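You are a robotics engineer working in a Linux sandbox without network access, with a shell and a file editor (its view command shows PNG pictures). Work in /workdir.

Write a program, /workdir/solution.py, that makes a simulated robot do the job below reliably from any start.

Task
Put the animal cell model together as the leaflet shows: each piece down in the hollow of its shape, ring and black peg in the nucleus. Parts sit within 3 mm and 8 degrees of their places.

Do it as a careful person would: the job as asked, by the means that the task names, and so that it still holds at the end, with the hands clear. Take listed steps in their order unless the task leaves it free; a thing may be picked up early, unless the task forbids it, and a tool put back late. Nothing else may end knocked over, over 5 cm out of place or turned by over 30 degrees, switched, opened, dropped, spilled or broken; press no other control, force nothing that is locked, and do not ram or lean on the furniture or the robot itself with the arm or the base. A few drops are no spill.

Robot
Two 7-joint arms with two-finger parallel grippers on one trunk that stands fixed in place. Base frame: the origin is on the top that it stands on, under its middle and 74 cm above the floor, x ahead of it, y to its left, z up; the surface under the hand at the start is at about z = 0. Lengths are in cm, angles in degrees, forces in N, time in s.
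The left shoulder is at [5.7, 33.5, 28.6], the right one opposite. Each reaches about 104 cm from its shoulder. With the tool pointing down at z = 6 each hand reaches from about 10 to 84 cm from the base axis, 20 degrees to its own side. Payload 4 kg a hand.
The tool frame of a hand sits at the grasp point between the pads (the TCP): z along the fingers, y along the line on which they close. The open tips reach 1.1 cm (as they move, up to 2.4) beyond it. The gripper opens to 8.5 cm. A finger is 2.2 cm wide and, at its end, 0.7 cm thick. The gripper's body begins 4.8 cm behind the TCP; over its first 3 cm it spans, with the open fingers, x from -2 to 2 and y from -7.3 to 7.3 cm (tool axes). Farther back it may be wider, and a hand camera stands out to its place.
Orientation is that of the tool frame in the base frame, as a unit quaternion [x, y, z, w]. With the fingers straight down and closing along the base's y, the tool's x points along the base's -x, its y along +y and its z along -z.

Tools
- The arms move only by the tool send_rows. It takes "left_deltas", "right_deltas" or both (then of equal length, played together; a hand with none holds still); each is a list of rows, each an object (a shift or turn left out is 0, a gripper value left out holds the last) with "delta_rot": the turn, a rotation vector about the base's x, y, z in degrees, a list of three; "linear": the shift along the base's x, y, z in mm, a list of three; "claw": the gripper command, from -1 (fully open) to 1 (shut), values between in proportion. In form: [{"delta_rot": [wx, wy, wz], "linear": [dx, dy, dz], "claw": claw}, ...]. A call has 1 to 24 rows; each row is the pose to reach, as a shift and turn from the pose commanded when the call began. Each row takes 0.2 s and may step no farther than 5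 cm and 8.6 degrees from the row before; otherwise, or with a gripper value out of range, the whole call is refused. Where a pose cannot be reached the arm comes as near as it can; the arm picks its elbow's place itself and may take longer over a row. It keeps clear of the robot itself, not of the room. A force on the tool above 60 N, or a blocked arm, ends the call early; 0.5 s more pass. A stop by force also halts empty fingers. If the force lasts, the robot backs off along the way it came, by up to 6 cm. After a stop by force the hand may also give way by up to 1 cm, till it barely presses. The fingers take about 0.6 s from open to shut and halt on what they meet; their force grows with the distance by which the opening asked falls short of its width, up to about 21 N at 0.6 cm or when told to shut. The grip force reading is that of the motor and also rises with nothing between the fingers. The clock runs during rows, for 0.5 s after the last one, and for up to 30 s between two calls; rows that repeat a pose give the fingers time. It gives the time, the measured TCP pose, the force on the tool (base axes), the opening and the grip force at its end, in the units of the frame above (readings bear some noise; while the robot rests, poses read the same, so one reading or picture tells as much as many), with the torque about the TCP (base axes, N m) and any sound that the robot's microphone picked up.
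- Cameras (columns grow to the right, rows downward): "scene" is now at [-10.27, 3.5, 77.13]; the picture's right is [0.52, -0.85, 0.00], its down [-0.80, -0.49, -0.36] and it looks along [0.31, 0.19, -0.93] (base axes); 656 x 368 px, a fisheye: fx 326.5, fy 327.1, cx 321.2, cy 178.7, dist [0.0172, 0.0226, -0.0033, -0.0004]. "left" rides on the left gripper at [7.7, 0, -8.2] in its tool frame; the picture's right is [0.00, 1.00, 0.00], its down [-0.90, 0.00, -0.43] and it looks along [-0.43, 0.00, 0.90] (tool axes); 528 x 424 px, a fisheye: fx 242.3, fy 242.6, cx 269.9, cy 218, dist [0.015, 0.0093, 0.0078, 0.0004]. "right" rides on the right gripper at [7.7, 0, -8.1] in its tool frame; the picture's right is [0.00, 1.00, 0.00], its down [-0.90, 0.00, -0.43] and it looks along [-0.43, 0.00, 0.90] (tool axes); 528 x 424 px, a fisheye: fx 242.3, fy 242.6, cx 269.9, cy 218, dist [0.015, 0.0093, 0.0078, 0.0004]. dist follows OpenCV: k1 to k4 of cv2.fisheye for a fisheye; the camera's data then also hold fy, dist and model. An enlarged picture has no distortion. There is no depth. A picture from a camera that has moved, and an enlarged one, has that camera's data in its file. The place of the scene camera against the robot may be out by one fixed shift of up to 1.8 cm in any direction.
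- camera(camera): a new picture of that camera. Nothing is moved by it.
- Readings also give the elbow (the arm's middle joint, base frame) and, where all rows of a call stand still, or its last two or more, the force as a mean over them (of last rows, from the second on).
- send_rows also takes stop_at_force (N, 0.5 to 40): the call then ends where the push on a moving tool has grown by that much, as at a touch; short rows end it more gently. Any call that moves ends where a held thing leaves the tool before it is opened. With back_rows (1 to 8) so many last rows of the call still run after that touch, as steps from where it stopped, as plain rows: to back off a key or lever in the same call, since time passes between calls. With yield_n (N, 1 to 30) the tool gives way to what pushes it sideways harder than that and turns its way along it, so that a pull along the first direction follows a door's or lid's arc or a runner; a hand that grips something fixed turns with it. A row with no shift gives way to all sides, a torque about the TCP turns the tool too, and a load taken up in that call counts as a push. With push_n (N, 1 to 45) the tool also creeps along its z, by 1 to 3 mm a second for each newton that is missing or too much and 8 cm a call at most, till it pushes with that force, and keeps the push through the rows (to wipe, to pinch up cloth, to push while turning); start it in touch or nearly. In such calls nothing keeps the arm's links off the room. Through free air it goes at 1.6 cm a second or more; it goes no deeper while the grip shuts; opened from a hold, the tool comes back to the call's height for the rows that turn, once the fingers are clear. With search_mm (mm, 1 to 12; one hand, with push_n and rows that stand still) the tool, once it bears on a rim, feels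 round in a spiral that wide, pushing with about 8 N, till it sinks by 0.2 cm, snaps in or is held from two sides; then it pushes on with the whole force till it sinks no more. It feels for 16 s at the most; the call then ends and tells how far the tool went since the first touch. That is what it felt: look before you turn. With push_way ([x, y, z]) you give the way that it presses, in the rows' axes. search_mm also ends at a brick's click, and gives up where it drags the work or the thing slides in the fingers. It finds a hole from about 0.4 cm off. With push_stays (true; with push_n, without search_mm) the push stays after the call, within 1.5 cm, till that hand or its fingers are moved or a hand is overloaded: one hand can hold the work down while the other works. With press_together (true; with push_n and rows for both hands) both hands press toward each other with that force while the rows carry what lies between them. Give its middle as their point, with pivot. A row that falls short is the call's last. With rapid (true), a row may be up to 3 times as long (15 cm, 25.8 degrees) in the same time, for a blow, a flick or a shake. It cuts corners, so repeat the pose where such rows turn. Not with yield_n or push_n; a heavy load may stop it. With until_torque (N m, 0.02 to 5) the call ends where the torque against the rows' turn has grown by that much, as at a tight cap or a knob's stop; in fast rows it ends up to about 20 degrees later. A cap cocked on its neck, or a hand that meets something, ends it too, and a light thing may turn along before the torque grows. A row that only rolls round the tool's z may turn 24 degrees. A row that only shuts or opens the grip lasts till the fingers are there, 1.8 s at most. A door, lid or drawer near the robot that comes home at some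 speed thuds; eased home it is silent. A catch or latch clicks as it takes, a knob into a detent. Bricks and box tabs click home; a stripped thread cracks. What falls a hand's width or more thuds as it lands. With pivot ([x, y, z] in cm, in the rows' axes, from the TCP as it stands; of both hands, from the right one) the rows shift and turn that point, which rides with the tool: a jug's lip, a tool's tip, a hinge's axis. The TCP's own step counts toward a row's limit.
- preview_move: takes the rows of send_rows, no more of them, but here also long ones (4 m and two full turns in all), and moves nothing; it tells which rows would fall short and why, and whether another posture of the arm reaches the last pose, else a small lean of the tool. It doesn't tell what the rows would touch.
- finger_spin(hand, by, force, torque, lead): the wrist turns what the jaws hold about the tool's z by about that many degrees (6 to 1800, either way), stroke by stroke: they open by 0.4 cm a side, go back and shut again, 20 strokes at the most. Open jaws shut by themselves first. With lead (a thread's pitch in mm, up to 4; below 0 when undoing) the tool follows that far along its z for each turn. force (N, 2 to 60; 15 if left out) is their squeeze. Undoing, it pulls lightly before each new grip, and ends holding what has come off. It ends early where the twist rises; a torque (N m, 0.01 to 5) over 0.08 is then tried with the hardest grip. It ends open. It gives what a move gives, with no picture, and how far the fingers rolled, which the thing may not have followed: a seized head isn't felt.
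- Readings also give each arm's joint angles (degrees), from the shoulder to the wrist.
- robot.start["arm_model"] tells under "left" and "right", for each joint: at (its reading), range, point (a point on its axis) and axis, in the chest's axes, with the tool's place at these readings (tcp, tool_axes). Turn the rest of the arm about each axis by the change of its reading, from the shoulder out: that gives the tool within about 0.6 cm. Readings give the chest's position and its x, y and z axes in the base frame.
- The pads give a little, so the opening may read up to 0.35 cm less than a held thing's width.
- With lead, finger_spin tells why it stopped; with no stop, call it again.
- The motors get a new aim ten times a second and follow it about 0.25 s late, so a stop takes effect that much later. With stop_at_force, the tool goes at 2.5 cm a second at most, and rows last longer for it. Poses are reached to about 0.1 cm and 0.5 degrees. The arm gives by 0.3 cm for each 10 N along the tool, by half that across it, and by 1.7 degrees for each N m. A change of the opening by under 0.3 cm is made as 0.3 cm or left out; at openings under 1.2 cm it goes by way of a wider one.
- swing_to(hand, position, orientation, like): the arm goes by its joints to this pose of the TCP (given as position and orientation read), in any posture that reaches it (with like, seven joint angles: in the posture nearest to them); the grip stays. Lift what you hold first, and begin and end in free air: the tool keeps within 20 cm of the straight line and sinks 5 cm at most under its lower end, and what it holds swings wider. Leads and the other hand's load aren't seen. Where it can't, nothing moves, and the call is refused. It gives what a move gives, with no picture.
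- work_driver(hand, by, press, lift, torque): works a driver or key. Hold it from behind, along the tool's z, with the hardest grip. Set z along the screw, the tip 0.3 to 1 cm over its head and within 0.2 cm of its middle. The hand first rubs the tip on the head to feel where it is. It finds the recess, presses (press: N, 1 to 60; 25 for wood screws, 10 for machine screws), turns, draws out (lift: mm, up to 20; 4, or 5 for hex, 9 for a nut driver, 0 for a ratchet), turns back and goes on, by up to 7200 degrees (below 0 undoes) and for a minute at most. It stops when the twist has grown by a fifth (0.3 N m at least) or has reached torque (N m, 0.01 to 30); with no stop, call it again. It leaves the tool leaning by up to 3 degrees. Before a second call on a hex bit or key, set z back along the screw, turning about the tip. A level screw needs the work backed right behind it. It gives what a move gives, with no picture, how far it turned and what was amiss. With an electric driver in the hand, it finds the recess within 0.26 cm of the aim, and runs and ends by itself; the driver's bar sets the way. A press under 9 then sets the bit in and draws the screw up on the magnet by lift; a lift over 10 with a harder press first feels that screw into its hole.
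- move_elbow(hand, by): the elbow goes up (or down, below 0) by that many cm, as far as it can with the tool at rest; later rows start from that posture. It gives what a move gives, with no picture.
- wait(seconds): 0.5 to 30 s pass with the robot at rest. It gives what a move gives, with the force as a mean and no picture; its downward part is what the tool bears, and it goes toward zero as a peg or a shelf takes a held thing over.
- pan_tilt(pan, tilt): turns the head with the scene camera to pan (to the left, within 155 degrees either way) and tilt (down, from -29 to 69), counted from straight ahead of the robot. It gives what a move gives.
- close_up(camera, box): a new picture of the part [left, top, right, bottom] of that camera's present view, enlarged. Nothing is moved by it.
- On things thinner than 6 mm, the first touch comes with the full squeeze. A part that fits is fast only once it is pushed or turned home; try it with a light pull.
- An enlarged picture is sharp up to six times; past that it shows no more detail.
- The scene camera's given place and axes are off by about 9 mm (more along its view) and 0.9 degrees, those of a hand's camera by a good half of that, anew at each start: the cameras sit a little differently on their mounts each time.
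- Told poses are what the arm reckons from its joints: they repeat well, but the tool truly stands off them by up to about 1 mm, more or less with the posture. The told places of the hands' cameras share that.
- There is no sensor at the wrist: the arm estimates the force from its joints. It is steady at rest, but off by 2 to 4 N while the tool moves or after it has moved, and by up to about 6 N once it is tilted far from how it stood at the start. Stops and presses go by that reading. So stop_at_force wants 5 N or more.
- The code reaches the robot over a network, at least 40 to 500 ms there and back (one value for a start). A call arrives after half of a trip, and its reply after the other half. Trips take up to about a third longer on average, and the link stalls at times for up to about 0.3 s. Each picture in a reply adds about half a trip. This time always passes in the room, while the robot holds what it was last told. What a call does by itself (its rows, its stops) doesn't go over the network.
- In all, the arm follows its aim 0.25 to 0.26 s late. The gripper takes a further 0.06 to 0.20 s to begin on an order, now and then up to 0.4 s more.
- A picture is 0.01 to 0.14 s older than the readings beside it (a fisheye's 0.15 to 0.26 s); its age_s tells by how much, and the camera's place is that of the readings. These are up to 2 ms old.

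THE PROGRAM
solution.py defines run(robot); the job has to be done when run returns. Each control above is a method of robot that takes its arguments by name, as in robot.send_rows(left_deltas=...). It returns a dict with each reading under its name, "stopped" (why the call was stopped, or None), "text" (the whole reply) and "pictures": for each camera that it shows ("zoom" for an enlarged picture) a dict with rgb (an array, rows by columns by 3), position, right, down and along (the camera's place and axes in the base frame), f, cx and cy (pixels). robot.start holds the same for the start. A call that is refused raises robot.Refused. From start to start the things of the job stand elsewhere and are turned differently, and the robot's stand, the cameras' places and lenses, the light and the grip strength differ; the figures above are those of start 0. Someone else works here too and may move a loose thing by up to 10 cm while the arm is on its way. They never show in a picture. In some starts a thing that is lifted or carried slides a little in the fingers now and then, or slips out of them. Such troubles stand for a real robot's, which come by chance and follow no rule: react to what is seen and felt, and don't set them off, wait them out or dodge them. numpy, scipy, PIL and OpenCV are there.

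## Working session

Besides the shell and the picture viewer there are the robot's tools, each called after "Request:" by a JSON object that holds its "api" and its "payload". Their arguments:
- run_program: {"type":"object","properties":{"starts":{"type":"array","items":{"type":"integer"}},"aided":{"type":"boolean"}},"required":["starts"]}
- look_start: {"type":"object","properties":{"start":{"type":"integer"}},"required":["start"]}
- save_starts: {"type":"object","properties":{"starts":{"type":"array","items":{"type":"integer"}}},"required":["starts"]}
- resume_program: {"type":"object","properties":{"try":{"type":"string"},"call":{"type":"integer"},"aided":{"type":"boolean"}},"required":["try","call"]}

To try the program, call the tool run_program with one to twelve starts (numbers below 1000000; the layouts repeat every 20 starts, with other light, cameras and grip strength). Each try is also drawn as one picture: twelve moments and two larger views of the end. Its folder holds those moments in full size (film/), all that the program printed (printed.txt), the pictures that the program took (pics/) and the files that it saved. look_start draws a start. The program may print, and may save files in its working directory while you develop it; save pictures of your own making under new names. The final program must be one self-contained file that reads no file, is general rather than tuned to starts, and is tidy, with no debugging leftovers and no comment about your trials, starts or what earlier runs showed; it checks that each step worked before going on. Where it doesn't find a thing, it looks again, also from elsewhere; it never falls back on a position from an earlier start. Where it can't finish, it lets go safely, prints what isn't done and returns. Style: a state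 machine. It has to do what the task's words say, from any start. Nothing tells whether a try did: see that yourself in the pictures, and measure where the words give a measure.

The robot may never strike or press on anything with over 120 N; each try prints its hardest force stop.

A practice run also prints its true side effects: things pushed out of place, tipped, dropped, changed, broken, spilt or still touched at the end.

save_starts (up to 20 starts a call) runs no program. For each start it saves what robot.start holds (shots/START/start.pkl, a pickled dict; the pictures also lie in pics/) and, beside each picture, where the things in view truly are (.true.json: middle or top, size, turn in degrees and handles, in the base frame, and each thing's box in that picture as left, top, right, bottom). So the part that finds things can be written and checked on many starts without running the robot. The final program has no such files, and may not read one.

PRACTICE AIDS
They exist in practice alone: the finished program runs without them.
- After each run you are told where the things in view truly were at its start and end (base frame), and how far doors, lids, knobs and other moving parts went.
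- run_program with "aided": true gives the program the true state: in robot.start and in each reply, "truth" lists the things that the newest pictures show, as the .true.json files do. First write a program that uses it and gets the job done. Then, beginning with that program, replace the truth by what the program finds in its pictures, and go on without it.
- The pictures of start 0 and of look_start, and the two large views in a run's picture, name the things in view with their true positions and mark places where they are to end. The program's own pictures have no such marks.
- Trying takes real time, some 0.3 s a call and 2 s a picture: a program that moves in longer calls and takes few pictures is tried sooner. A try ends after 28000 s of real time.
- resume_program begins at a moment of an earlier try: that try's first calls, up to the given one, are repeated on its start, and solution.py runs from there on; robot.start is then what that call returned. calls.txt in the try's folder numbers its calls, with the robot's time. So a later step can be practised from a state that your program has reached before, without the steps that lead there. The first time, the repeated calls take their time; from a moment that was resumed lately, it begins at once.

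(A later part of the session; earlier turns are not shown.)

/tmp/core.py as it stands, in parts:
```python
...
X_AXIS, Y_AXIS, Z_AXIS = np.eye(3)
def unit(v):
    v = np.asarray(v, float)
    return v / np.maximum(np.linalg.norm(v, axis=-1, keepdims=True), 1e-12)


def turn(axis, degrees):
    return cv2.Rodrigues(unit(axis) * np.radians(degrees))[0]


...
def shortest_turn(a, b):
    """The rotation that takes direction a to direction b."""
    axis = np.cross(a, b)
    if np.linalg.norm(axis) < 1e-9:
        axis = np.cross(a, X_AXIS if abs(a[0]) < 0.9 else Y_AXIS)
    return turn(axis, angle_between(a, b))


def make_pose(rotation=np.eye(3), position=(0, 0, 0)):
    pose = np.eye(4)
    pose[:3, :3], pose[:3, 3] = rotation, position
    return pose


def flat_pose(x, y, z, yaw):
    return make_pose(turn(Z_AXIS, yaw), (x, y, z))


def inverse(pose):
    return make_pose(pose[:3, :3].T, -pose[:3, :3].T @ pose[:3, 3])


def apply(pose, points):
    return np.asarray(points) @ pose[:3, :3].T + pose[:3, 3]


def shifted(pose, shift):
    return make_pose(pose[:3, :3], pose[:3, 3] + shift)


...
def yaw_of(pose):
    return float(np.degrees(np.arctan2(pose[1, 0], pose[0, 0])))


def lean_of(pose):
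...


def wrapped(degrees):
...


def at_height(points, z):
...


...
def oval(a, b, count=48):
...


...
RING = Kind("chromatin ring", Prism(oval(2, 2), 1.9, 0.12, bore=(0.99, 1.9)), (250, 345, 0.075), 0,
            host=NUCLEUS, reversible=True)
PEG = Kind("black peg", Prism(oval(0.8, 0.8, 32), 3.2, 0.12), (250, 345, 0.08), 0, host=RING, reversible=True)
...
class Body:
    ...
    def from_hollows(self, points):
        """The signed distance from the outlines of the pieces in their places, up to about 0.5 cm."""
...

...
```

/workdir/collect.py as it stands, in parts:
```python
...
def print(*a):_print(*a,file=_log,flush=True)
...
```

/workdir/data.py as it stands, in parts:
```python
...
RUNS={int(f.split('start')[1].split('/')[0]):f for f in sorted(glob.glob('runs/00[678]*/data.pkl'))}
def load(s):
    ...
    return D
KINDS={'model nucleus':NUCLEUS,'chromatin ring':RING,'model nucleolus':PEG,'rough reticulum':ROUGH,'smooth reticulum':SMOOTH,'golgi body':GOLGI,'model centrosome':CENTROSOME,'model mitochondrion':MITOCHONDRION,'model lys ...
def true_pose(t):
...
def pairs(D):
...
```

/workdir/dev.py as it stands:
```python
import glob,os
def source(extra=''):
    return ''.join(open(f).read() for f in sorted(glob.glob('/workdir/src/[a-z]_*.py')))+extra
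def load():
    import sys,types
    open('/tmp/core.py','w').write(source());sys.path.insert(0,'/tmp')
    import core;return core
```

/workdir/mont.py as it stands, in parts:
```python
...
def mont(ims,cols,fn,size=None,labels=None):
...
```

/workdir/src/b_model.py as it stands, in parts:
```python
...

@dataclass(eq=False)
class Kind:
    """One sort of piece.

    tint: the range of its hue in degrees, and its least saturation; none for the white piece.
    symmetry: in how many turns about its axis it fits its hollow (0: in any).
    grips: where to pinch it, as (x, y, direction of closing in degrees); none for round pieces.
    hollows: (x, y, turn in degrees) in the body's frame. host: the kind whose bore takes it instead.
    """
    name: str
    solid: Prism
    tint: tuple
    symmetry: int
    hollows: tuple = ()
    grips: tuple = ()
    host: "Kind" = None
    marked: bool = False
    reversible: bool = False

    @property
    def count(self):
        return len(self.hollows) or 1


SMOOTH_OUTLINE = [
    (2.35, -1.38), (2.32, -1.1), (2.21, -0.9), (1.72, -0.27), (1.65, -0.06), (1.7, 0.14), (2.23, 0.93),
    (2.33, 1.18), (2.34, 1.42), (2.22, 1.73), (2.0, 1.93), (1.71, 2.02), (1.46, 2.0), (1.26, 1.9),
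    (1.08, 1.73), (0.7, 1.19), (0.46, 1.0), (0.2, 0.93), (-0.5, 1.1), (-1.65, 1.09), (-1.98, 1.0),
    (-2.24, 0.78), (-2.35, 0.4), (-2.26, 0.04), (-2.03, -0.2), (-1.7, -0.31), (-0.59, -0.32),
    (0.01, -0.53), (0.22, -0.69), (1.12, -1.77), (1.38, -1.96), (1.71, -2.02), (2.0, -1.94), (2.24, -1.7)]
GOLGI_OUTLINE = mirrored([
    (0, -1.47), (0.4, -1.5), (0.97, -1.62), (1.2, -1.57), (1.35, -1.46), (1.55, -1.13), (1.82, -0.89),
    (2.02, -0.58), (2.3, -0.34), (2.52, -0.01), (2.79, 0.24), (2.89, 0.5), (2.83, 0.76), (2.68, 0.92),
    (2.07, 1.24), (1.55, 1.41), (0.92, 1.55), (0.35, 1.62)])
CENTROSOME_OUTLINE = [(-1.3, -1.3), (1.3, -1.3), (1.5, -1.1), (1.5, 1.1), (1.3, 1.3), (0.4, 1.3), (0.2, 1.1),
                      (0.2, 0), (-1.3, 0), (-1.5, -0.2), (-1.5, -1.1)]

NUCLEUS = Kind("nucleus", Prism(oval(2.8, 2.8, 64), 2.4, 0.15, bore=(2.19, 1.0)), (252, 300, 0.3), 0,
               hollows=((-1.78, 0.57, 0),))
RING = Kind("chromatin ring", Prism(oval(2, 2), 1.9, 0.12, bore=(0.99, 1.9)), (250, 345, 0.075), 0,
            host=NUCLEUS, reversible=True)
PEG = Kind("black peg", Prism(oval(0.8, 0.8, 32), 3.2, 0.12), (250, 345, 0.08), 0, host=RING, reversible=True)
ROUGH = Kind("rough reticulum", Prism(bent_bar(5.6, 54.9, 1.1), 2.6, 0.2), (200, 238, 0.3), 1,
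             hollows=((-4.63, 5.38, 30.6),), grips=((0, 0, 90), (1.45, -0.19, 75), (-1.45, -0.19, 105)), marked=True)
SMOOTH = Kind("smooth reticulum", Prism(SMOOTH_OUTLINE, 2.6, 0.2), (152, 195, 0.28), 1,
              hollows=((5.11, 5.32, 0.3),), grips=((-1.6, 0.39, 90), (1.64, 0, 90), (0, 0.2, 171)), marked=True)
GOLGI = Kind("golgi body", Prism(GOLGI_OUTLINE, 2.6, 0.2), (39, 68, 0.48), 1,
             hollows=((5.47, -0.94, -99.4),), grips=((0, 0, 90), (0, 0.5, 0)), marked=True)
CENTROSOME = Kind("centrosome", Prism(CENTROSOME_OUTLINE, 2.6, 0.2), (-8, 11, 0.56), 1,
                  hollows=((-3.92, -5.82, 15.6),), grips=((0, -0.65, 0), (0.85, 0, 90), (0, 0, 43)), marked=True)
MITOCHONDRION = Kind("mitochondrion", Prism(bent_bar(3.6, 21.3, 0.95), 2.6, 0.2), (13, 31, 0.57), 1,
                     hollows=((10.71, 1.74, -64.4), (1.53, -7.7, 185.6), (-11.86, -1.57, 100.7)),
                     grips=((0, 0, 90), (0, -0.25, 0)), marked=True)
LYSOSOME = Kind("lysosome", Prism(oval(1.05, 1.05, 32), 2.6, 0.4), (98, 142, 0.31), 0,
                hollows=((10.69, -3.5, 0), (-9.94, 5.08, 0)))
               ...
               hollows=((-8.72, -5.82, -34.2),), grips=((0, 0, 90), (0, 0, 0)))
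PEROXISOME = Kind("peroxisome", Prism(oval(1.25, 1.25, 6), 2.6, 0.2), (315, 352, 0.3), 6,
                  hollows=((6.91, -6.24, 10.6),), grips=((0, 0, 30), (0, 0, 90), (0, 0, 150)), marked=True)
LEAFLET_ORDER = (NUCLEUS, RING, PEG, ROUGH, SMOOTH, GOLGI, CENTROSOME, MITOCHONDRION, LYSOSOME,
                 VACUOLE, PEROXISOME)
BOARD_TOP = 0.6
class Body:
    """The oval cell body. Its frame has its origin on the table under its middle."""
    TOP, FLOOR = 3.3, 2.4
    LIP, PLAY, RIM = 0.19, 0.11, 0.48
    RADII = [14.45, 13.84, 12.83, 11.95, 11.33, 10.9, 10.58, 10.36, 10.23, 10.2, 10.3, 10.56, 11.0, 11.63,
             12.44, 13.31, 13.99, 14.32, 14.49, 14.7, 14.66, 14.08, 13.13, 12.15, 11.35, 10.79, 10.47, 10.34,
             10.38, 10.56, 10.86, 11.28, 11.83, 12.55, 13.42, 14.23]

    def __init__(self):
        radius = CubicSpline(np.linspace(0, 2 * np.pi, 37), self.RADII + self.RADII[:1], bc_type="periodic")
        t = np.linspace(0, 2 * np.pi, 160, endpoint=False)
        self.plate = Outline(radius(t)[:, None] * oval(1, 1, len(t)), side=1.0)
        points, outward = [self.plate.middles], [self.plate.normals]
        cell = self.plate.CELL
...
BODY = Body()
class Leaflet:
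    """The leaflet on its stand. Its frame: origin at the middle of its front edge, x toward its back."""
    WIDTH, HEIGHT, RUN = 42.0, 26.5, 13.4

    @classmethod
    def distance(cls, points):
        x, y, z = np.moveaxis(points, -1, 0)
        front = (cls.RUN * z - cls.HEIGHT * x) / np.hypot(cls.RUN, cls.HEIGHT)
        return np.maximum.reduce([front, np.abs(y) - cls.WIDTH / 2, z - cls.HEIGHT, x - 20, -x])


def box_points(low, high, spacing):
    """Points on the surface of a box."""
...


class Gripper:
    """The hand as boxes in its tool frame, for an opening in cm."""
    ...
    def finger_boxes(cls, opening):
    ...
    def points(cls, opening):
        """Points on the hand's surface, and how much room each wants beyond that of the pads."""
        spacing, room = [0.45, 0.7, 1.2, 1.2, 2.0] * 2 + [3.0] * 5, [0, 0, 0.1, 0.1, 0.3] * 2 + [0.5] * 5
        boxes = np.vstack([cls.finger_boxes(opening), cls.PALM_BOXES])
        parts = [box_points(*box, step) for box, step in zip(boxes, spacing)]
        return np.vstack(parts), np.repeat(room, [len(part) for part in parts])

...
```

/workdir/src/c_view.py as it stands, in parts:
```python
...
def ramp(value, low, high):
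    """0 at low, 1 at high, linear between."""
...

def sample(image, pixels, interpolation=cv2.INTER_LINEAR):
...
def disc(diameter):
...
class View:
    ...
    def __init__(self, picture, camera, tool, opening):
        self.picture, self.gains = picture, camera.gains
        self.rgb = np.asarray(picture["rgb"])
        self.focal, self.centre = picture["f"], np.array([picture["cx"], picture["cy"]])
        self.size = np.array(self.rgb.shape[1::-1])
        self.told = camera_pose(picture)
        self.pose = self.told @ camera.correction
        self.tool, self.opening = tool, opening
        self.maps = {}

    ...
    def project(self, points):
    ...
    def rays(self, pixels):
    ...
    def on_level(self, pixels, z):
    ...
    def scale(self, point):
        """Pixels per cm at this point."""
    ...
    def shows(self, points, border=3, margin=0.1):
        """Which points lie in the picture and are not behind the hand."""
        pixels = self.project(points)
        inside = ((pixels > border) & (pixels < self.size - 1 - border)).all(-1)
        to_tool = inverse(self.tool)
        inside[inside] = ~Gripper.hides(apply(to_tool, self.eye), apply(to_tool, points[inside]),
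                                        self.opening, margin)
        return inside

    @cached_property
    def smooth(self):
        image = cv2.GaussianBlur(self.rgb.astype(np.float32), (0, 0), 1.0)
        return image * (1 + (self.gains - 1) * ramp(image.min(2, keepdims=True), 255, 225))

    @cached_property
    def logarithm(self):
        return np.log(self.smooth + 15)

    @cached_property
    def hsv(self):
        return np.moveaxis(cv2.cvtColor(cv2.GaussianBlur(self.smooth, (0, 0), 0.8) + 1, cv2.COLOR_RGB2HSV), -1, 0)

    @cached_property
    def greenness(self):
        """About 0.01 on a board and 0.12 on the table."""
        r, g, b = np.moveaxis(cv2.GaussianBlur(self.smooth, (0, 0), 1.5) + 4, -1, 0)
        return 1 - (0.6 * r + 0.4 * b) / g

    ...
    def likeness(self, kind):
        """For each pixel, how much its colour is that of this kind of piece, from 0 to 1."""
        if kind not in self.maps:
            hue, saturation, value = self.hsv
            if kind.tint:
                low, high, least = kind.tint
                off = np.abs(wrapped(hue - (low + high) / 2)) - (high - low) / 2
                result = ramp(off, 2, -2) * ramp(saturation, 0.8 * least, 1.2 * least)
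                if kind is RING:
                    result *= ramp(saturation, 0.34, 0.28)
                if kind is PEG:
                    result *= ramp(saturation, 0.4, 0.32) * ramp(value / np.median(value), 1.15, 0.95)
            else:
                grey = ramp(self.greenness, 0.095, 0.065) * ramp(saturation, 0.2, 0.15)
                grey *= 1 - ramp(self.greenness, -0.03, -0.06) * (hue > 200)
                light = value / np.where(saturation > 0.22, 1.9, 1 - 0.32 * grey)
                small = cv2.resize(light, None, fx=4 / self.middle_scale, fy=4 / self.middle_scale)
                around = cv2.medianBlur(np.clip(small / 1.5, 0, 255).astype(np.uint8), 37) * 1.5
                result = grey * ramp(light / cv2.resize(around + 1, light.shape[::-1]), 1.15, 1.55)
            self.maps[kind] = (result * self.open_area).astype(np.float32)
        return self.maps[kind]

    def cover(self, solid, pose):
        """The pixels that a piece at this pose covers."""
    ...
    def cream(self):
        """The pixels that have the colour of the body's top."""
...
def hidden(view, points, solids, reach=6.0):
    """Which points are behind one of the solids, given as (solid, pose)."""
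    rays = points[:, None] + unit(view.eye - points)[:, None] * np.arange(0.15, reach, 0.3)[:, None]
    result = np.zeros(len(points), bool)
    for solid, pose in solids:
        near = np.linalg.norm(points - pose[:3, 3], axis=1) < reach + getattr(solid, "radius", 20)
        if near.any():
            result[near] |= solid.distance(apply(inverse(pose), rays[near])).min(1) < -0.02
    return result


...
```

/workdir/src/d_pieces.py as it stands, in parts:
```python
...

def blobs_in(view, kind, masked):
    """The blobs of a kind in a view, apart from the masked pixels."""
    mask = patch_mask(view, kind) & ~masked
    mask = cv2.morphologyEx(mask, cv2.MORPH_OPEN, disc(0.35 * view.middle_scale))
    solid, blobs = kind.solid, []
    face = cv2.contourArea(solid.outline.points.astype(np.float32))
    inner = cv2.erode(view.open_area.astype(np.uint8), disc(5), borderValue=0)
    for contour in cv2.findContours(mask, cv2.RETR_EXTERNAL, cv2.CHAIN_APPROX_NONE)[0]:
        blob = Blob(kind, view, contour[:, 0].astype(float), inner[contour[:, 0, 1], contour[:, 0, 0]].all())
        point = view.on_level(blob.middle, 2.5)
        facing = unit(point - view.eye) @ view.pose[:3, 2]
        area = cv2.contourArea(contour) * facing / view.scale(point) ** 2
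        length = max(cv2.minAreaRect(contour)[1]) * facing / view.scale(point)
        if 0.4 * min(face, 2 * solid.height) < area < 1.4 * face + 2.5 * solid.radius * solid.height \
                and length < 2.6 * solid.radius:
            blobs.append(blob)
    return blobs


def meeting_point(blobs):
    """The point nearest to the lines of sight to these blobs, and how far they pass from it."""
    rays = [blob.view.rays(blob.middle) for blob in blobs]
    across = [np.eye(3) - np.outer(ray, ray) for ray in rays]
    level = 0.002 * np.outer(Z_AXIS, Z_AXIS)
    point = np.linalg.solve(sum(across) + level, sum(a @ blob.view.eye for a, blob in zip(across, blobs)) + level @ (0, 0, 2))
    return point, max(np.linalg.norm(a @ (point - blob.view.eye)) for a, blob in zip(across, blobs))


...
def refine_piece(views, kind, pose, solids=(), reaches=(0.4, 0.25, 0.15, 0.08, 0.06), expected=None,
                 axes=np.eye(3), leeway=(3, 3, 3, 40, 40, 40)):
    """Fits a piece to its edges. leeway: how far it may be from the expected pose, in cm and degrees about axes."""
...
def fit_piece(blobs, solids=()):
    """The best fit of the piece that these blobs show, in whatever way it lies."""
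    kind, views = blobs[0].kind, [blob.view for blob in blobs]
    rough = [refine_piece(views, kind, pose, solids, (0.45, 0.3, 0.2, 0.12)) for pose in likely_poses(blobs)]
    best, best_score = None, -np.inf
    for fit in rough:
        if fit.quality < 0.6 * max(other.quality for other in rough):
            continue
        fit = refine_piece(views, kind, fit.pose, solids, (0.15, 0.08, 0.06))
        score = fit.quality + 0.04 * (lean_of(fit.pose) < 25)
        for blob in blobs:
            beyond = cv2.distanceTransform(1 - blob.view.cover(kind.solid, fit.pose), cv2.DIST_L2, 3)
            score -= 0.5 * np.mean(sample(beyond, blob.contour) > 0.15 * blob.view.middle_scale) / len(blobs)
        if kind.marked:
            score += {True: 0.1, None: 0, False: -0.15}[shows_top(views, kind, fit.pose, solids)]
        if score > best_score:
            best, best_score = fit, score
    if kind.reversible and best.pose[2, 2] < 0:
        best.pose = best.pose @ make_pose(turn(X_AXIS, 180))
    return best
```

View /workdir/v/a.png

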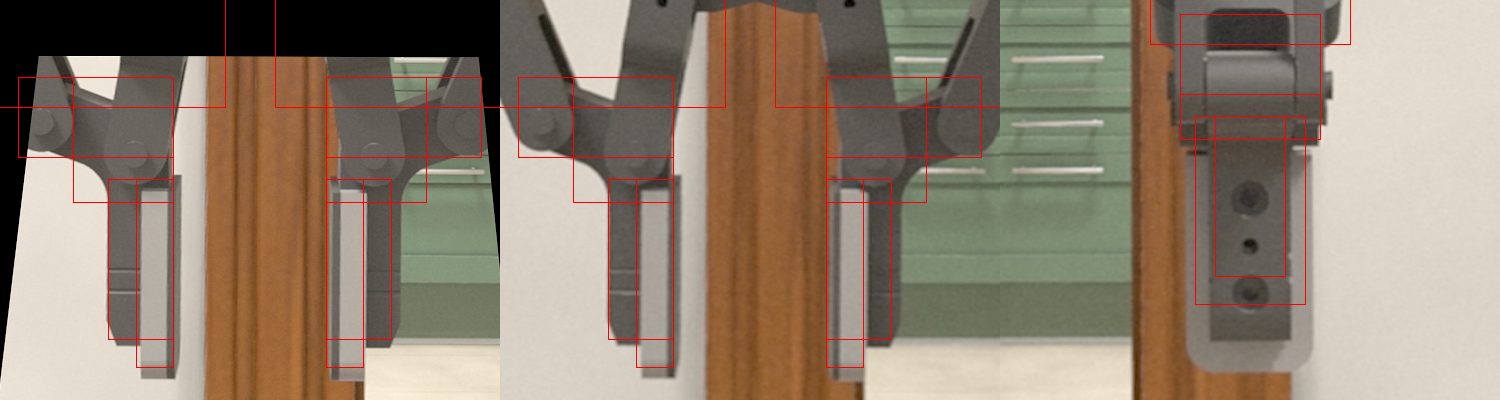

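```bash
cd /workdir && python3 - <<'E'
import re
def sub(fn,a,b,n=1):
    s=open(fn).read();assert a in s,(fn,a);open(fn,'w').write(s.replace(a,b) if n==0 else s.replace(a,b,n))
f='src/b_model.py'
sub(f,'tint: the range of its hue in degrees, and its least saturation; none for the white piece.','tint: the range of its hue in degrees, and its least saturation at the ends and in the middle of that\n    range; none for the white piece.')
for a,b in (('(252, 300, 0.3)','(252, 300, 0.3, 0.3)'),('(250, 345, 0.075)','(250, 345, 0.075, 0.075)'),('(250, 345, 0.08)','(250, 345, 0.08, 0.08)'),('(200, 238, 0.3)','(200, 238, 0.3, 0.3)'),('(152, 195, 0.28)','(152, 195, 0.3, 0.24)'),('(39, 68, 0.48)','(39, 68, 0.5, 0.36)'),('(-8, 11, 0.56)','(-8, 11, 0.6, 0.36)'),('(13, 31, 0.57)','(13, 31, 0.6, 0.33)'),('(98, 142, 0.31)','(98, 142, 0.31, 0.31)'),('(315, 352, 0.3)','(315, 352, 0.3, 0.3)')): sub(f,a,b)
sub(f,'42.0, 26.5, 13.4','42.0, 26.5, 14.6')
sub(f,'''    @classmethod
    def distance(cls, points):
        x, y, z''','''    @classmethod
    def on_face(cls, across, up):
        """Points on its face, so far to the left of its middle and up from its front edge."""
        return np.outer(across, Y_AXIS) + np.outer(up, unit((cls.RUN, 0, cls.HEIGHT)))

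    @classmethod
    def distance(cls, points):
        x, y, z''')
sub(f,'[0.45, 0.7, 1.2, 1.2, 2.0] * 2 + [3.0] * 5','[0.45, 0.7, 1.2, 1.2, 2.0] * 2 + [2.0, 3.0, 2.0, 2.0, 3.0]')
f='src/c_view.py'
sub(f,'''                low, high, least = kind.tint
                off = np.abs(wrapped(hue - (low + high) / 2)) - (high - low) / 2
                result = ramp(off, 2, -2) * ramp(saturation, 0.8 * least, 1.2 * least)''','''                low, high, outer, inner = kind.tint
                off = np.abs(wrapped(hue - (low + high) / 2)) - (high - low) / 2
                least = outer + (inner - outer) * ramp(off, 0, (low - high) / 3)
                result = ramp(off, 2, -2) * ramp(saturation, 0.8 * least, 1.2 * least)''')
sub(f,'''    @cached_property
    def open_area(self):
        """The pixels that the hand leaves free."""
        area = np.ones(self.size[::-1], np.uint8)
        for low, high in np.vstack([Gripper.finger_boxes(self.opening), Gripper.PALM_BOXES[:1]]):
            corners = apply(self.tool, box_points(low - 0.15, high + 0.15, 2.0))
            corners = corners[(corners - self.eye) @ self.pose[:3, 2] > 1]
            if len(corners) > 2:
                cv2.fillConvexPoly(area, cv2.convexHull(self.project(corners).astype(np.int32)), 0)
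        return area > 0
''','''    def hull_of(self, points):
        """The pixels that a convex thing covers, given by points on it."""
        area = np.zeros(self.size[::-1], np.uint8)
        points = points[(points - self.eye) @ self.pose[:3, 2] > 1]
        if len(points) > 2:
            cv2.fillConvexPoly(area, cv2.convexHull(self.project(points).astype(np.int32)), 1)
        return area

    def grown(self, area, by):
        return cv2.dilate(area, disc(2 * by * self.middle_scale))

    @cached_property
    def open_area(self):
        """The pixels that the hand leaves free."""
        boxes = np.vstack([Gripper.finger_boxes(self.opening), Gripper.PALM_BOXES[:1]])
        return sum(self.hull_of(apply(self.tool, box_points(low - 0.15, high + 0.15, 2.0))) for low, high in boxes) == 0
''')
s=open(f).read()
s+='''

def search_leaflet(views):
    """The leaflet's pose from the lower edges of its paper, and how much of them the views bear out."""
    across, up = np.arange(-20.0, 21, 2), np.arange(1.0, 16, 1.5)

    def border(inset):
        side = np.full(len(up), Leaflet.WIDTH / 2 - inset)
        return Leaflet.on_face(np.r_[across, side, -side], np.r_[np.full(len(across), inset + 0.2), up, up])

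    papers = []
    for view in views:
        _, saturation, value = view.hsv
        table = np.median(value[view.greenness >= np.percentile(view.greenness, 85)])
        paper = ramp(view.greenness, 0.08, 0.04) * ramp(saturation, 0.32, 0.22) * ramp(value / table, 0.78, 0.95)
        papers.append(np.pad(np.where(view.open_area, paper, np.nan), 1, constant_values=np.nan).astype(np.float32))
    best = np.array([50.0, 5.0, 0.0])
    for spans, steps, inset in (((14, 22, 12), (0.8, 0.8, 3), 0.7), ((1, 1, 3), (0.2, 0.2, 0.5), 0.2)):
        grid = np.stack(np.meshgrid(*(np.arange(-a, a + 0.01, b) for a, b in zip(spans, steps))), -1).reshape(-1, 3) + best
        turns = Rotation.from_rotvec(np.radians(grid[:, 2:]) * Z_AXIS).as_matrix().transpose(0, 2, 1)
        inner, outer = (border(d) @ turns + at_height(grid[:, :2], 0)[:, None] for d in (inset, -inset))
        steps = np.array([sample(paper, view.project(inner) + 1) - sample(paper, view.project(outer) + 1)
                          for view, paper in zip(views, papers)])
        k = np.nansum(steps, (0, 2)).argmax()
        best, share = grid[k], np.nan_to_num(steps[:, k]).max(0).mean()
    return flat_pose(*best[:2], 0, best[2]), float(share)
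'''
open(f,'w').write(s)
f='src/d_pieces.py'
sub(f,'''def blobs_in(view, kind, masked):''','''def blobs_in(view, kind, masked):''')
sub(f,'''    if kind.reversible and best.pose[2, 2] < 0:
        best.pose = best.pose @ make_pose(turn(X_AXIS, 180))
    return best''','''    if kind.reversible and best.pose[2, 2] < 0:
        best.pose = best.pose @ make_pose(turn(X_AXIS, 180))
    if lean_of(best.pose) < 9:
        upright = make_pose(shortest_turn(best.pose[:3, 2], Z_AXIS) @ best.pose[:3, :3], best.pose[:3, 3])
        fit = refine_piece(views, kind, upright, solids, (0.15, 0.08, 0.06), leeway=(3, 3, 3, 0.1, 0.1, 40))
        if fit.quality > best.quality - 0.05:
            return fit
    return best''')
E
cat > src/f_scene.py <<'E'


# ---------------------------------------------------------------------------------------------
# What is known of the table
# ---------------------------------------------------------------------------------------------

@dataclass(frozen=True)
class Slot:
    """The place of one piece in the model."""
    kind: Kind
    index: int

    @property
    def sunk(self):
        """How deep the piece stands in it."""
        return self.kind.host.solid.bore[1] if self.kind.host else Body.TOP - Body.FLOOR

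    @property
    def pose(self):
        """The piece's pose in the body's frame."""
        if self.kind.host:
            host, solid = Slot(self.kind.host, 0), self.kind.host.solid
            return shifted(host.pose, (0, 0, solid.height / 2 - self.sunk + self.kind.solid.height / 2))
        x, y, yaw = self.kind.hollows[self.index]
        return flat_pose(x, y, Body.FLOOR + self.kind.solid.height / 2, yaw)


SLOTS = [Slot(kind, index) for kind in LEAFLET_ORDER for index in range(kind.count)]


class Ground:
    """A map of the table: where the boards lie, and how high the loose pieces stand."""
    CELL, CORNER, SHAPE = 0.25, np.array([-4.0, -76.0]), (640, 330)
    LEVELS = (1.0, 1.7, 2.4, 3.1, 3.7)
    TABLE, BOARD, PIECE, OWN = 1, 2, 3, 4

    def __init__(self):
        self.places = np.dstack(np.meshgrid(*(np.arange(n) for n in self.SHAPE[::-1]))) * self.CELL + self.CORNER
        self.surface = np.zeros(self.SHAPE, np.uint8)
        self.tops = np.zeros(self.SHAPE, np.float32)
        self.seen = np.zeros(self.SHAPE, bool)
        self.floor = self.height = np.full(self.SHAPE, BOARD_TOP, np.float32)

    def labels(self, view, masked, own):
        """For each pixel what it shows, or 0; and the same for the bare ground alone."""
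        hue, saturation, _ = view.hsv
        pieces = np.max([patch_mask(view, kind) for kind in LEAFLET_ORDER], 0)
        bare = np.select([(view.greenness > 0.075) & (hue > 70) & (hue < 180),
                          (view.greenness < 0.055) & (saturation < 0.2)], [self.TABLE, self.BOARD]).astype(np.uint8)
        bare = cv2.medianBlur(bare, 5)
        labels = np.where(pieces, self.PIECE, bare).astype(np.uint8)
        if own:
            labels[view.grown(view.cover(*own), 0.25) > 0] = self.OWN
        free = view.open_area & (masked == 0)
        return labels * free, bare * (free & (view.grown((labels > self.BOARD).astype(np.uint8), 0.4) == 0))

    def update(self, views, masks, own=None):
        """Takes in what the views show together. own: the solid and pose of a piece that is left out."""
        def read(view, image, z):
            pixels = view.project(np.dstack([self.places, np.full(self.SHAPE, z)]).astype(np.float32))
            return cv2.remap(image, pixels.astype(np.float32), None, cv2.INTER_NEAREST)

        labels, bare = zip(*(self.labels(view, masked, own) for view, masked in zip(views, masks)))
        for view, image in zip(views, bare):
            surface = read(view, image, BOARD_TOP / 2)
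            self.surface = np.where(surface > 0, surface, self.surface)
        for level in self.LEVELS:
            shown = np.array([read(view, image, level) for view, image in zip(views, labels)])
            empty = ((shown == self.TABLE) | (shown == self.BOARD)).any(0)
            if level == self.LEVELS[0]:
                standing = (shown == self.PIECE).any(0)
                self.tops[shown.any(0)] = 0
                self.seen |= shown.any(0)
            standing &= ~empty
            self.tops[standing] = level + 0.4
        self.tops *= ndimage.binary_opening(self.tops > 0, np.ones((2, 2)))
        nearest = ndimage.distance_transform_edt(self.surface == 0, return_distances=False, return_indices=True)
        self.floor = np.where(self.surface[tuple(nearest)] == self.TABLE, 0, BOARD_TOP).astype(np.float32)
        self.floor = cv2.medianBlur(self.floor, 5)
        self.height = cv2.dilate(np.maximum(self.floor, self.tops), np.ones((3, 3), np.uint8))

    def cells(self, points):
        index = ((points[..., :2] - self.CORNER) / self.CELL + 0.5).astype(int)
        return np.clip(index[..., 1], 0, self.SHAPE[0] - 1), np.clip(index[..., 0], 0, self.SHAPE[1] - 1)

    def distance(self, points):
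        return points[..., 2] - self.height[self.cells(points)]


@dataclass(eq=False)
class Sighting:
    """Where a loose piece seems to be, and how likely that is."""
    kind: Kind
    point: np.ndarray
    weight: float


class Scene:
    """The body, the leaflet, the seated and the loose pieces, and the robot's own stand."""
    ABOVE_PIECES = 5.7

    def __init__(self, shoulders):
        self.body = self.leaflet = None
        self.seated = {}
        self.sightings = []
        self.ground = Ground()
        self.posts = [(0, 0, 6.5, 100)] + [(x, y, 5.5, z + 7) for x, y, z in shoulders]

    @property
    def travel_level(self):
        return self.ABOVE_PIECES if self.leaflet is not None else Leaflet.HEIGHT + 1

    def vacant(self, kind):
        return [slot for slot in SLOTS if slot.kind is kind and slot not in self.seated]

    def solids(self, apart_from=None):
        """The body and the seated pieces, as (solid, pose)."""
        return [(BODY, self.body)] + [(slot.kind.solid, self.body @ pose)
                                      for slot, pose in self.seated.items() if slot != apart_from]

    def from_fixtures(self, points, margin):
        """The distance from the leaflet, less a margin, and from the robot's posts."""
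        room = np.min([np.maximum(np.hypot(points[..., 0] - x, points[..., 1] - y) - radius, points[..., 2] - top)
                       for x, y, radius, top in self.posts], 0)
        if self.leaflet is None:
            return room
        return np.minimum(room, Leaflet.distance(apply(inverse(self.leaflet), points)) - margin)

    def headroom(self, points):
        """The room that points have in travel, where they stay above all pieces."""
        room = np.minimum(points[..., 2] - self.travel_level + 0.1, self.from_fixtures(points, np.minimum(points[..., 2] / 12, 1.5)))
        for slot, pose in self.seated.items():
            if slot.kind.host:
                offset = points - (self.body @ pose)[:3, 3]
                room = np.minimum(room, np.maximum(np.linalg.norm(offset[..., :2], axis=-1) - 3.0,
                                                   offset[..., 2] - slot.kind.solid.height / 2 - 0.6))
        return room

    def clearance(self, points):
        """The room that points have down among the pieces."""
        room = np.minimum(self.ground.distance(points), self.from_fixtures(points, np.minimum(points[..., 2] / 12, 1.5)))
        low = points[:, 2] < 8.5
        for solid, pose in self.solids():
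            near = low & (np.linalg.norm(points - pose[:3, 3], axis=1) < solid.radius + 1)
            if near.any():
                distance = solid.distance(apply(inverse(pose), points[near])) - (0 if solid is BODY else 0.05)
                room[near] = np.minimum(room[near], distance)
        return room

    def body_cover(self, view):
        rim = BODY.plate.middles + (Body.RIM + 0.15) * BODY.plate.normals
        return view.hull_of(apply(self.body, np.vstack([at_height(rim, 0), at_height(rim, Body.TOP)])))

    def masked(self, view):
        """The pixels that show the leaflet, the robot's posts or a seated piece."""
        across, up = np.meshgrid(np.linspace(-21.3, 21.3, 12), np.linspace(0, 31, 9))
        area = view.hull_of(apply(self.leaflet, Leaflet.on_face(across.ravel(), up.ravel())))
        for x, y, radius, top in self.posts:
            area |= view.hull_of(np.vstack([at_height(oval(radius - 1, radius - 1, 16) + (x, y), z)
                                            for z in np.linspace(0, min(top, 50), 10)]))
        seated = [view.cover(solid, pose) for solid, pose in self.solids()[1:]
                  if view.shows(pose[None, :3, 3], -solid.radius * view.middle_scale)[0]]
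        return area | view.grown(np.max(seated, 0), 0.25) if seated else area

    def blobs(self, view, kinds):
        """The blobs of loose pieces of these kinds."""
        masked = self.masked(view)
        inside = view.hull_of(apply(self.body, at_height(BODY.plate.middles - 0.3 * BODY.plate.normals, Body.TOP)))
        wall = self.body_cover(view) & ~inside & (view.hsv[1] < 0.72)
        return [blob for kind in kinds
                for blob in blobs_in(view, kind, masked | wall if kind in (CENTROSOME, MITOCHONDRION) else masked)]

    def map_ground(self, views, own=None):
        self.ground.update(views, [self.masked(view) | self.body_cover(view) for view in views], own)

    def notice(self, view):
        """Notes the loose pieces that a view shows."""
        for blob in self.blobs(view, [kind for kind in LEAFLET_ORDER if self.vacant(kind)]):
            point = view.on_level(blob.middle, 2.0)
            if BODY.plate.distance(apply(inverse(self.body), point)) < 0:
                point = view.on_level(blob.middle, Body.TOP + 1)
            self.remember(blob.kind, point, blob.weight)

    def remember(self, kind, point, weight):
        for known in self.sightings:
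            if known.kind is kind and np.linalg.norm(known.point[:2] - point[:2]) < 2.0:
                known.point = (known.weight * known.point + weight * point) / (known.weight + weight)
                known.weight += weight
                return
        self.sightings.append(Sighting(kind, point, weight))

    def free_spots(self, radius):
        """Points on flat, bare ground with this much room round them, and how much more they have."""
        ground = self.ground
        places = np.dstack([ground.places, np.full(ground.SHAPE, 0.5)])
        taken = (ground.tops > 0) | ~ground.seen | (self.from_fixtures(places, 0) < 3)
        taken |= BODY.plate.distance(apply(inverse(self.body), places)) < 1
        room = ndimage.distance_transform_edt(~taken) * ground.CELL - radius
        edge = cv2.morphologyEx(ground.floor, cv2.MORPH_GRADIENT, disc(3)) > 0
        good = (room > 1.5) & (ndimage.distance_transform_edt(~edge) * ground.CELL > radius + 0.8)
        good[np.arange(ground.SHAPE[0]) % 6 > 0] = good[:, np.arange(ground.SHAPE[1]) % 6 > 0] = False
        return at_height(ground.places[good], ground.floor[good]), room[good]
E
python3 - <<'E'
def sub(fn,a,b,n=1):
    s=open(fn).read();assert a in s,(fn,a);open(fn,'w').write(s.replace(a,b,n))
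f='/workdir/src/d_pieces.py'
s=open(f).read()
a=s.index('@dataclass(eq=False)\nclass Blob');b=s.index('def meeting_point')
s=s[:a]+'''@dataclass(eq=False)
class Blob:
    """A patch in a view that has the colour and about the size of a kind of piece.

    whole: neither the hand nor the picture's border cuts it. weight: how much it looks like the piece.
    """
    kind: Kind
    view: View
    contour: np.ndarray
    whole: bool
    weight: float = 1.0

    @property
    def middle(self):
        return (self.contour.min(0) + self.contour.max(0)) / 2

    def misses(self, point):
        """How far from a point the line of sight to the blob passes."""
        return float(np.linalg.norm(np.cross(self.view.rays(self.middle), point - self.view.eye)))


def patch_mask(view, kind):
    """The pixels of a kind's colour, with its marks filled in and thin things left out."""
    if kind not in view.patches:
        mask = (view.likeness(kind) > 0.5).astype(np.uint8)
        mask = cv2.morphologyEx(mask, cv2.MORPH_CLOSE, disc((0.3 if kind.marked else 0.08) * view.middle_scale))
        if kind.marked:
            cv2.fillPoly(mask, [contour for contour in cv2.findContours(mask, cv2.RETR_EXTERNAL, cv2.CHAIN_APPROX_SIMPLE)[0]
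                                if cv2.contourArea(contour) < 60 * view.middle_scale ** 2], 1)
        view.patches[kind] = cv2.morphologyEx(mask, cv2.MORPH_OPEN, disc(0.35 * view.middle_scale))
    return view.patches[kind]


def blobs_in(view, kind, masked):
    """The blobs of a kind in a view, apart from the masked pixels."""
    mask = cv2.morphologyEx(patch_mask(view, kind) & ~masked, cv2.MORPH_OPEN, disc(0.35 * view.middle_scale))
    solid, blobs = kind.solid, []
    face = cv2.contourArea(solid.outline.points.astype(np.float32))
    inner = cv2.erode(view.open_area.astype(np.uint8), disc(5), borderValue=0)
    hue, saturation, _ = view.hsv
    for contour in cv2.findContours(mask, cv2.RETR_EXTERNAL, cv2.CHAIN_APPROX_NONE)[0]:
        blob = Blob(kind, view, contour[:, 0].astype(float), inner[contour[:, 0, 1], contour[:, 0, 0]].all())
        point = view.on_level(blob.middle, 2.5)
        facing = unit(point - view.eye) @ view.pose[:3, 2]
        area = cv2.contourArea(contour) * facing / view.scale(point) ** 2
        length = max(cv2.minAreaRect(contour)[1]) * facing / view.scale(point)
        least = min(face, 2 * solid.height)
        if 0.4 * least < area < 1.4 * face + 2.5 * solid.radius * solid.height and length < 2.6 * solid.radius:
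            filled = cv2.fillPoly(np.zeros_like(mask), [contour], 1)
            around = (view.grown(filled, 0.8) > filled) & view.open_area
            wooden = np.mean((hue[around] < 50) & (saturation[around] > 0.4) & ~view.cream[around]) if around.any() else 1
            blob.weight = (view.likeness(kind)[filled > 0].mean() * min(area / face, 1) * (1 if blob.whole else 0.4)
                           * ramp(wooden, 0.8, 0.2) + 0.01)
            blobs.append(blob)
    return blobs


'''+s[b:]
open(f,'w').write(s)
sub('/workdir/src/c_view.py','self.maps = {}','self.maps, self.patches = {}, {}')
sub('/workdir/src/b_model.py','''    LIP, PLAY, RIM = 0.19, 0.11, 0.48
''','''    LIP, PLAY, RIM = 0.19, 0.11, 0.48
    radius = 16.0
''')
sub('/workdir/src/c_view.py','getattr(solid, "radius", 20)','solid.radius')
E
cat > t_sv.py <<'E'
from data import *
from multiprocessing import Pool
def one(s):
    D=load(s);V=D['V'];out=[]
    sc=Scene([(5.7,33.5,28.6),(5.7,-33.5,28.6)]);sc.body=D['corr']['left'][1]
    t0=time.time();sc.leaflet,q=search_leaflet([V[k] for k in('first','leaflet') if k in V]);t=[t for t in D['truth'] if t['name']=='leaflet']
    q1=search_leaflet([V['first']])
    out.append(f"{s} leaflet {(sc.leaflet[:2,3]-(t[0]['centre'][0]-9.65,t[0]['centre'][1])).round(2) if t else sc.leaflet[:2,3]} {yaw_of(sc.leaflet):.1f} q{q:.2f} | first only {(q1[0]-sc.leaflet)[:2,3].round(2)} q{q1[1]:.2f} t{time.time()-t0:.1f}")
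    t0=time.time();n=0
    for k,v in V.items():
        if k.startswith(('survey','tile')):sc.notice(v);sc.map_ground([v]);n+=1
    out.append(f'  per view {(time.time()-t0)/max(n,1):.2f}')
    T=[t for t in D['truth'] if t['name'] in KINDS];line=[]
    for g in sc.sightings:
        d=min([np.linalg.norm(g.point[:2]-t['centre'][:2]) for t in T if KINDS[t['name']] is g.kind]+[99])
        if d>2:line.append(f'FALSE {g.kind.name[:6]} {g.point[:2].round()} w{g.weight:.2f}')
    for t in T:
        w=sum(g.weight for g in sc.sightings if g.kind is KINDS[t['name']] and np.linalg.norm(g.point[:2]-t['centre'][:2])<2)
        if w<.8:line.append(f"WEAK {t['name']} {t['centre']} {w:.2f}")
    out.append('  '+'; '.join(line))
    g=sc.ground;im=np.dstack([g.tops*60,g.floor*200+g.seen*40,g.seen*60]).astype(np.uint8)
    P,r=sc.free_spots(2.5);im[g.cells(P)]=255
    return '\n'.join(out),im
R=Pool(2).map(one,list(RUNS))
for r in R:print(r[0])
mont([r[1] for r in R],9,'v/a.png',(165,320),list(RUNS))
E
python3 t_sv.py
```

```text
5 leaflet [-0.05 -0.1 ] -0.5 q0.74 | first only [0.  0.2] q0.48 t0.4
  per view 0.20
  FALSE chroma [37. 20.] w0.15; FALSE black  [24. 27.] w3.51; FALSE mitoch [33. -1.] w0.34; FALSE mitoch [35.  7.] w0.51; FALSE mitoch [32. 12.] w0.28; FALSE vacuol [ 8. 30.] w0.25; FALSE mitoch [19. 66.] w0.35; FALSE mitoch [31. 72.] w0.01; FALSE vacuol [41. 73.] w0.48; FALSE mitoch [40. -3.] w0.23; FALSE mitoch [29.  7.] w0.15; FALSE mitoch [41.  2.] w0.17; FALSE mitoch [ 19. -68.] w0.13; FALSE mitoch [ 36. -11.] w0.18
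13 leaflet [-0.05  0.  ] 0.0 q0.73 | first only [0.2 0.2] q0.52 t0.4
  per view 0.20
  FALSE chroma [21. 16.] w0.61; FALSE black  [28. 34.] w5.24; FALSE mitoch [31. -1.] w0.29; FALSE mitoch [25.  2.] w0.25; FALSE mitoch [30.  9.] w0.54; FALSE mitoch [25.  7.] w0.19; FALSE mitoch [41. 58.] w0.01; FALSE mitoch [36. 58.] w0.01; FALSE mitoch [30. 57.] w0.09; FALSE mitoch [23. 58.] w0.08; FALSE vacuol [34. 16.] w0.16; FALSE mitoch [29. -8.] w0.06; FALSE mitoch [35. -8.] w0.24; FALSE mitoch [ 32. -13.] w0.43; FALSE black  [ 35. -44.] w0.45
16 leaflet [ 0.15 -0.4 ] 2.5 q0.78 | first only [0. 0.] q0.52 t0.4
  per view 0.20
  FALSE chroma [21. 46.] w0.80; FALSE black  [30. 28.] w3.64; FALSE mitoch [35.  9.] w0.41; FALSE mitoch [30. 11.] w0.27; FALSE mitoch [33. 19.] w0.22; FALSE mitoch [29. 16.] w0.22; FALSE mitoch [47. 67.] w0.24; FALSE mitoch [40. 67.] w0.07; FALSE mitoch [39. 71.] w0.02; FALSE mitoch [29. 68.] w0.36; FALSE mitoch [23. 70.] w0.19; FALSE mitoch [37. 13.] w0.09; FALSE mitoch [28.  5.] w0.24; FALSE mitoch [34.  1.] w0.26; FALSE mitoch [40.  2.] w0.24; FALSE mitoch [37. -4.] w0.23
15 leaflet [0.15 0.  ] 0.0 q0.82 | first only [0.  0.2] q0.54 t0.4
  per view 0.19
  FALSE chroma [30. 32.] w0.65; FALSE black  [17. 36.] w6.24; FALSE mitoch [21. 12.] w0.19; FALSE vacuol [58. 23.] w0.16; FALSE mitoch [39. 62.] w0.03; FALSE mitoch [28. 62.] w0.09; FALSE mitoch [21. 63.] w0.37; FALSE mitoch [32. 76.] w0.01; FALSE vacuol [43. 68.] w0.24; FALSE vacuol [ 56. -19.] w0.17; FALSE vacuol [ 51. -19.] w0.31
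20 leaflet [0.05 0.  ] 0.5 q0.74 | first only [ 0. -0.] q0.56 t0.3
  per view 0.18
  FALSE chroma [48. 32.] w0.52; FALSE black  [20. 27.] w5.52; FALSE mitoch [37. 10.] w0.28; FALSE mitoch [36. 67.] w0.02; FALSE mitoch [30. 69.] w0.19; FALSE mitoch [34. 73.] w0.03; FALSE mitoch [23. 70.] w0.22; FALSE rough  [39. 48.] w0.19; FALSE mitoch [22.  1.] w0.08
26 leaflet [0.35 0.  ] -0.5 q0.66 | first only [ 0.  -0.2] q0.48 t0.4
  per view 0.20
  FALSE black  [22. 44.] w4.04; FALSE mitoch [34.  7.] w0.27; FALSE mitoch [36. 12.] w0.17; FALSE vacuol [ 9. 30.] w0.22; FALSE chroma [51. 23.] w0.15; FALSE rough  [45. 40.] w0.18; FALSE black  [36. 28.] w0.40; FALSE mitoch [32. 18.] w0.12; FALSE mitoch [33.  0.] w0.28; FALSE mitoch [40.  1.] w0.21
29 leaflet [-0.05  0.  ] -0.5 q0.91 | first only [0. 0.] q0.66 t0.3
  per view 0.19
  FALSE chroma [23. 25.] w1.07; FALSE black  [22. 17.] w4.94; FALSE mitoch [33.  6.] w0.25; FALSE mitoch [23.  5.] w0.34; FALSE mitoch [28. -2.] w0.44; FALSE rough  [40. 33.] w0.11; FALSE mitoch [51. 56.] w0.09; FALSE mitoch [ 3. 66.] w0.04; FALSE mitoch [22. -8.] w0.15; FALSE mitoch [28.  4.] w0.11
38 leaflet [ 0.05 -0.2 ] 1.0 q0.83 | first only [ 0.  -0.2] q0.60 t0.3
  per view 0.18
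  FALSE chroma [46. 38.] w0.90; FALSE black  [31. 32.] w0.48; FALSE black  [24. 33.] w4.69; FALSE mitoch [33. 16.] w0.08; FALSE mitoch [11. 11.] w0.17; FALSE mitoch [21. 14.] w0.60; FALSE mitoch [27. 19.] w0.11; FALSE mitoch [16. 16.] w0.22; FALSE rough  [41. 47.] w0.13; FALSE mitoch [47. 72.] w0.30; FALSE mitoch [37. 80.] w0.03; FALSE mitoch [22. 78.] w0.02; FALSE vacuol [42. 76.] w0.26; FALSE rough  [40. 55.] w0.11; FALSE mitoch [22. 72.] w0.08; FALSE mitoch [19.  7.] w0.30; FALSE mitoch [28. 13.] w0.26; FALSE mitoch [25.  6.] w0.25; FALSE mitoch [14.  7.] w0.11; FALSE vacuol [ 57. -13.] w0.21; FALSE vacuol [ 10. -30.] w0.81
51 leaflet [-0.05  0.  ] 0.0 q0.79 | first only [0. 0.] q0.63 t0.3
  per view 0.17
  FALSE chroma [23. 34.] w0.76; FALSE black  [39. 33.] w2.20; FALSE mitoch [20.  8.] w0.35; FALSE mitoch [21. 14.] w0.43; FALSE mitoch [17. 13.] w0.22; FALSE mitoch [27. 19.] w0.58; FALSE mitoch [46. 72.] w0.30; FALSE mitoch [39. 72.] w0.04; FALSE mitoch [39. 75.] w0.03; FALSE mitoch [34. 72.] w0.03; FALSE mitoch [22. 74.] w0.27; FALSE mitoch [21. 72.] w0.16; FALSE mitoch [27. 11.] w0.07; FALSE mitoch [33. 15.] w0.11; FALSE mitoch [37. 14.] w0.20; FALSE vacuol [ 10. -30.] w0.54
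```

View /workdir/v/a.png

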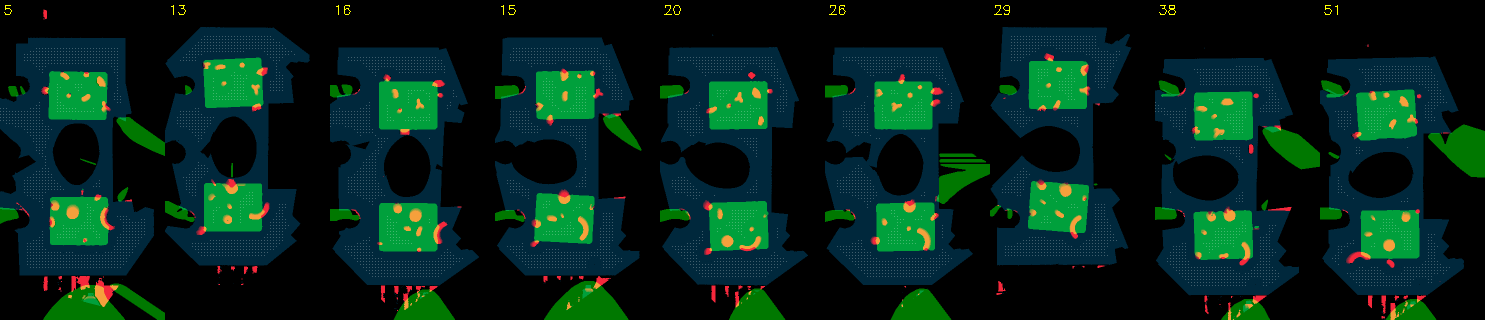

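```bash
cd /workdir && cat > t_col2.py <<'E'
from data import *
for s in RUNS:
    D=load(s);o={}
    for name,t,vs,side in pairs(D):
        k=KINDS[t['name']]
        if t['tilt'] or k not in(MITOCHONDRION,CENTROSOME,PEG,RING):continue
        for v in vs[:2]:
            m=cv2.erode(v.cover(k.solid,true_pose(t)),disc(.5*v.middle_scale))>0;h,sa,va=v.hsv
            if k.marked:m&=sa>.35
            o.setdefault(k.name[:4],[]).append(np.c_[wrapped(h[m]),sa[m]*100,va[m]/np.median(va)*100])
    for k in('cal_left_1','cal_right_1'):
        v=D['V'][k];B=D['corr']['left'][1];g=np.dstack(np.meshgrid(np.arange(528),np.arange(528)));m=BODY.from_hollows(apply(inverse(B),v.on_level(g,3.3)))<0;h,sa,va=v.hsv;m&=v.open_area
        o.setdefault('holl',[]).append(np.c_[wrapped(h[m]),sa[m]*100,va[m]/np.median(va)*100])
    print(s,' '.join(f"{k}:"+'/'.join(str(x).replace(' ','') .replace('[','').replace(']','') for x in np.percentile(np.vstack(o[k]),(5,50,95),axis=0).T.round().astype(int).tolist()) for k in sorted(o)))
E
python3 t_col2.py
```

```text
Traceback (most recent call last):
  File "/workdir/t_col2.py", line 12, in <module>
    v=D['V'][k];B=D['corr']['left'][1];g=np.dstack(np.meshgrid(np.arange(528),np.arange(528)));m=BODY.from_hollows(apply(inverse(B),v.on_level(g,3.3)))<0;h,sa,va=v.hsv;m&=v.open_area
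      ~~~~~~^^^
KeyError: 'cal_right_1'
```

```bash
cd /workdir && sed -i "s/for k in('cal_left_1','cal_right_1'):/for k in [k for k in D['V'] if k.startswith('cal')][1::3]:/" t_col2.py && python3 t_col2.py
```

```text
5 chro:-94,-76,-72/13,18,36/19,149,177 holl:14,33,36/36,40,55/36,64,86 mito:18,22,32/41,67,79/123,184,207
13 blac:-103,-79,-72/10,15,17/29,56,67 cent:1,4,9/36,58,73/84,138,168 chro:-90,-76,-73/14,17,31/24,189,203 holl:14,34,37/37,41,56/33,67,86 mito:18,24,34/40,64,78/104,164,189
16 blac:-89,-74,-55/13,16,20/32,44,49 chro:-88,-78,-71/18,19,28/19,178,213 holl:12,34,35/36,41,57/31,64,85 mito:18,20,33/39,69,79/153,200,238
15 blac:-102,-69,-60/7,11,16/29,54,76 cent:1,4,10/38,60,72/79,144,167 chro:-93,-57,-49/11,16,24/14,126,168 holl:14,35,38/37,42,54/35,67,87 mito:16,23,31/42,64,80/78,186,199
20 blac:-128,-73,-67/6,12,16/29,71,74 holl:12,33,35/37,42,55/36,61,86 mito:17,20,33/39,70,79/131,202,225
26 cent:2,4,10/39,61,73/85,124,166 holl:13,35,38/36,41,58/32,69,87 mito:17,22,30/41,67,76/92,179,187
29 blac:-95,-73,-64/12,14,18/47,59,68 cent:1,4,10/37,58,73/67,136,172 chro:-84,-72,-69/11,17,29/18,155,194 holl:12,34,37/37,41,55/34,65,85 mito:18,21,35/39,69,79/128,161,208
38 cent:1,4,8/38,62,74/79,160,171 chro:-99,-74,-71/14,17,28/31,198,217 holl:12,34,37/37,43,55/33,63,89 mito:18,23,32/40,63,78/107,162,208
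51 blac:-96,-76,-52/12,16,19/40,50,69 chro:-100,-69,-66/13,16,32/27,203,215 holl:13,33,35/36,41,55/33,65,92 mito:18,20,33/39,71,80/109,175,202
```

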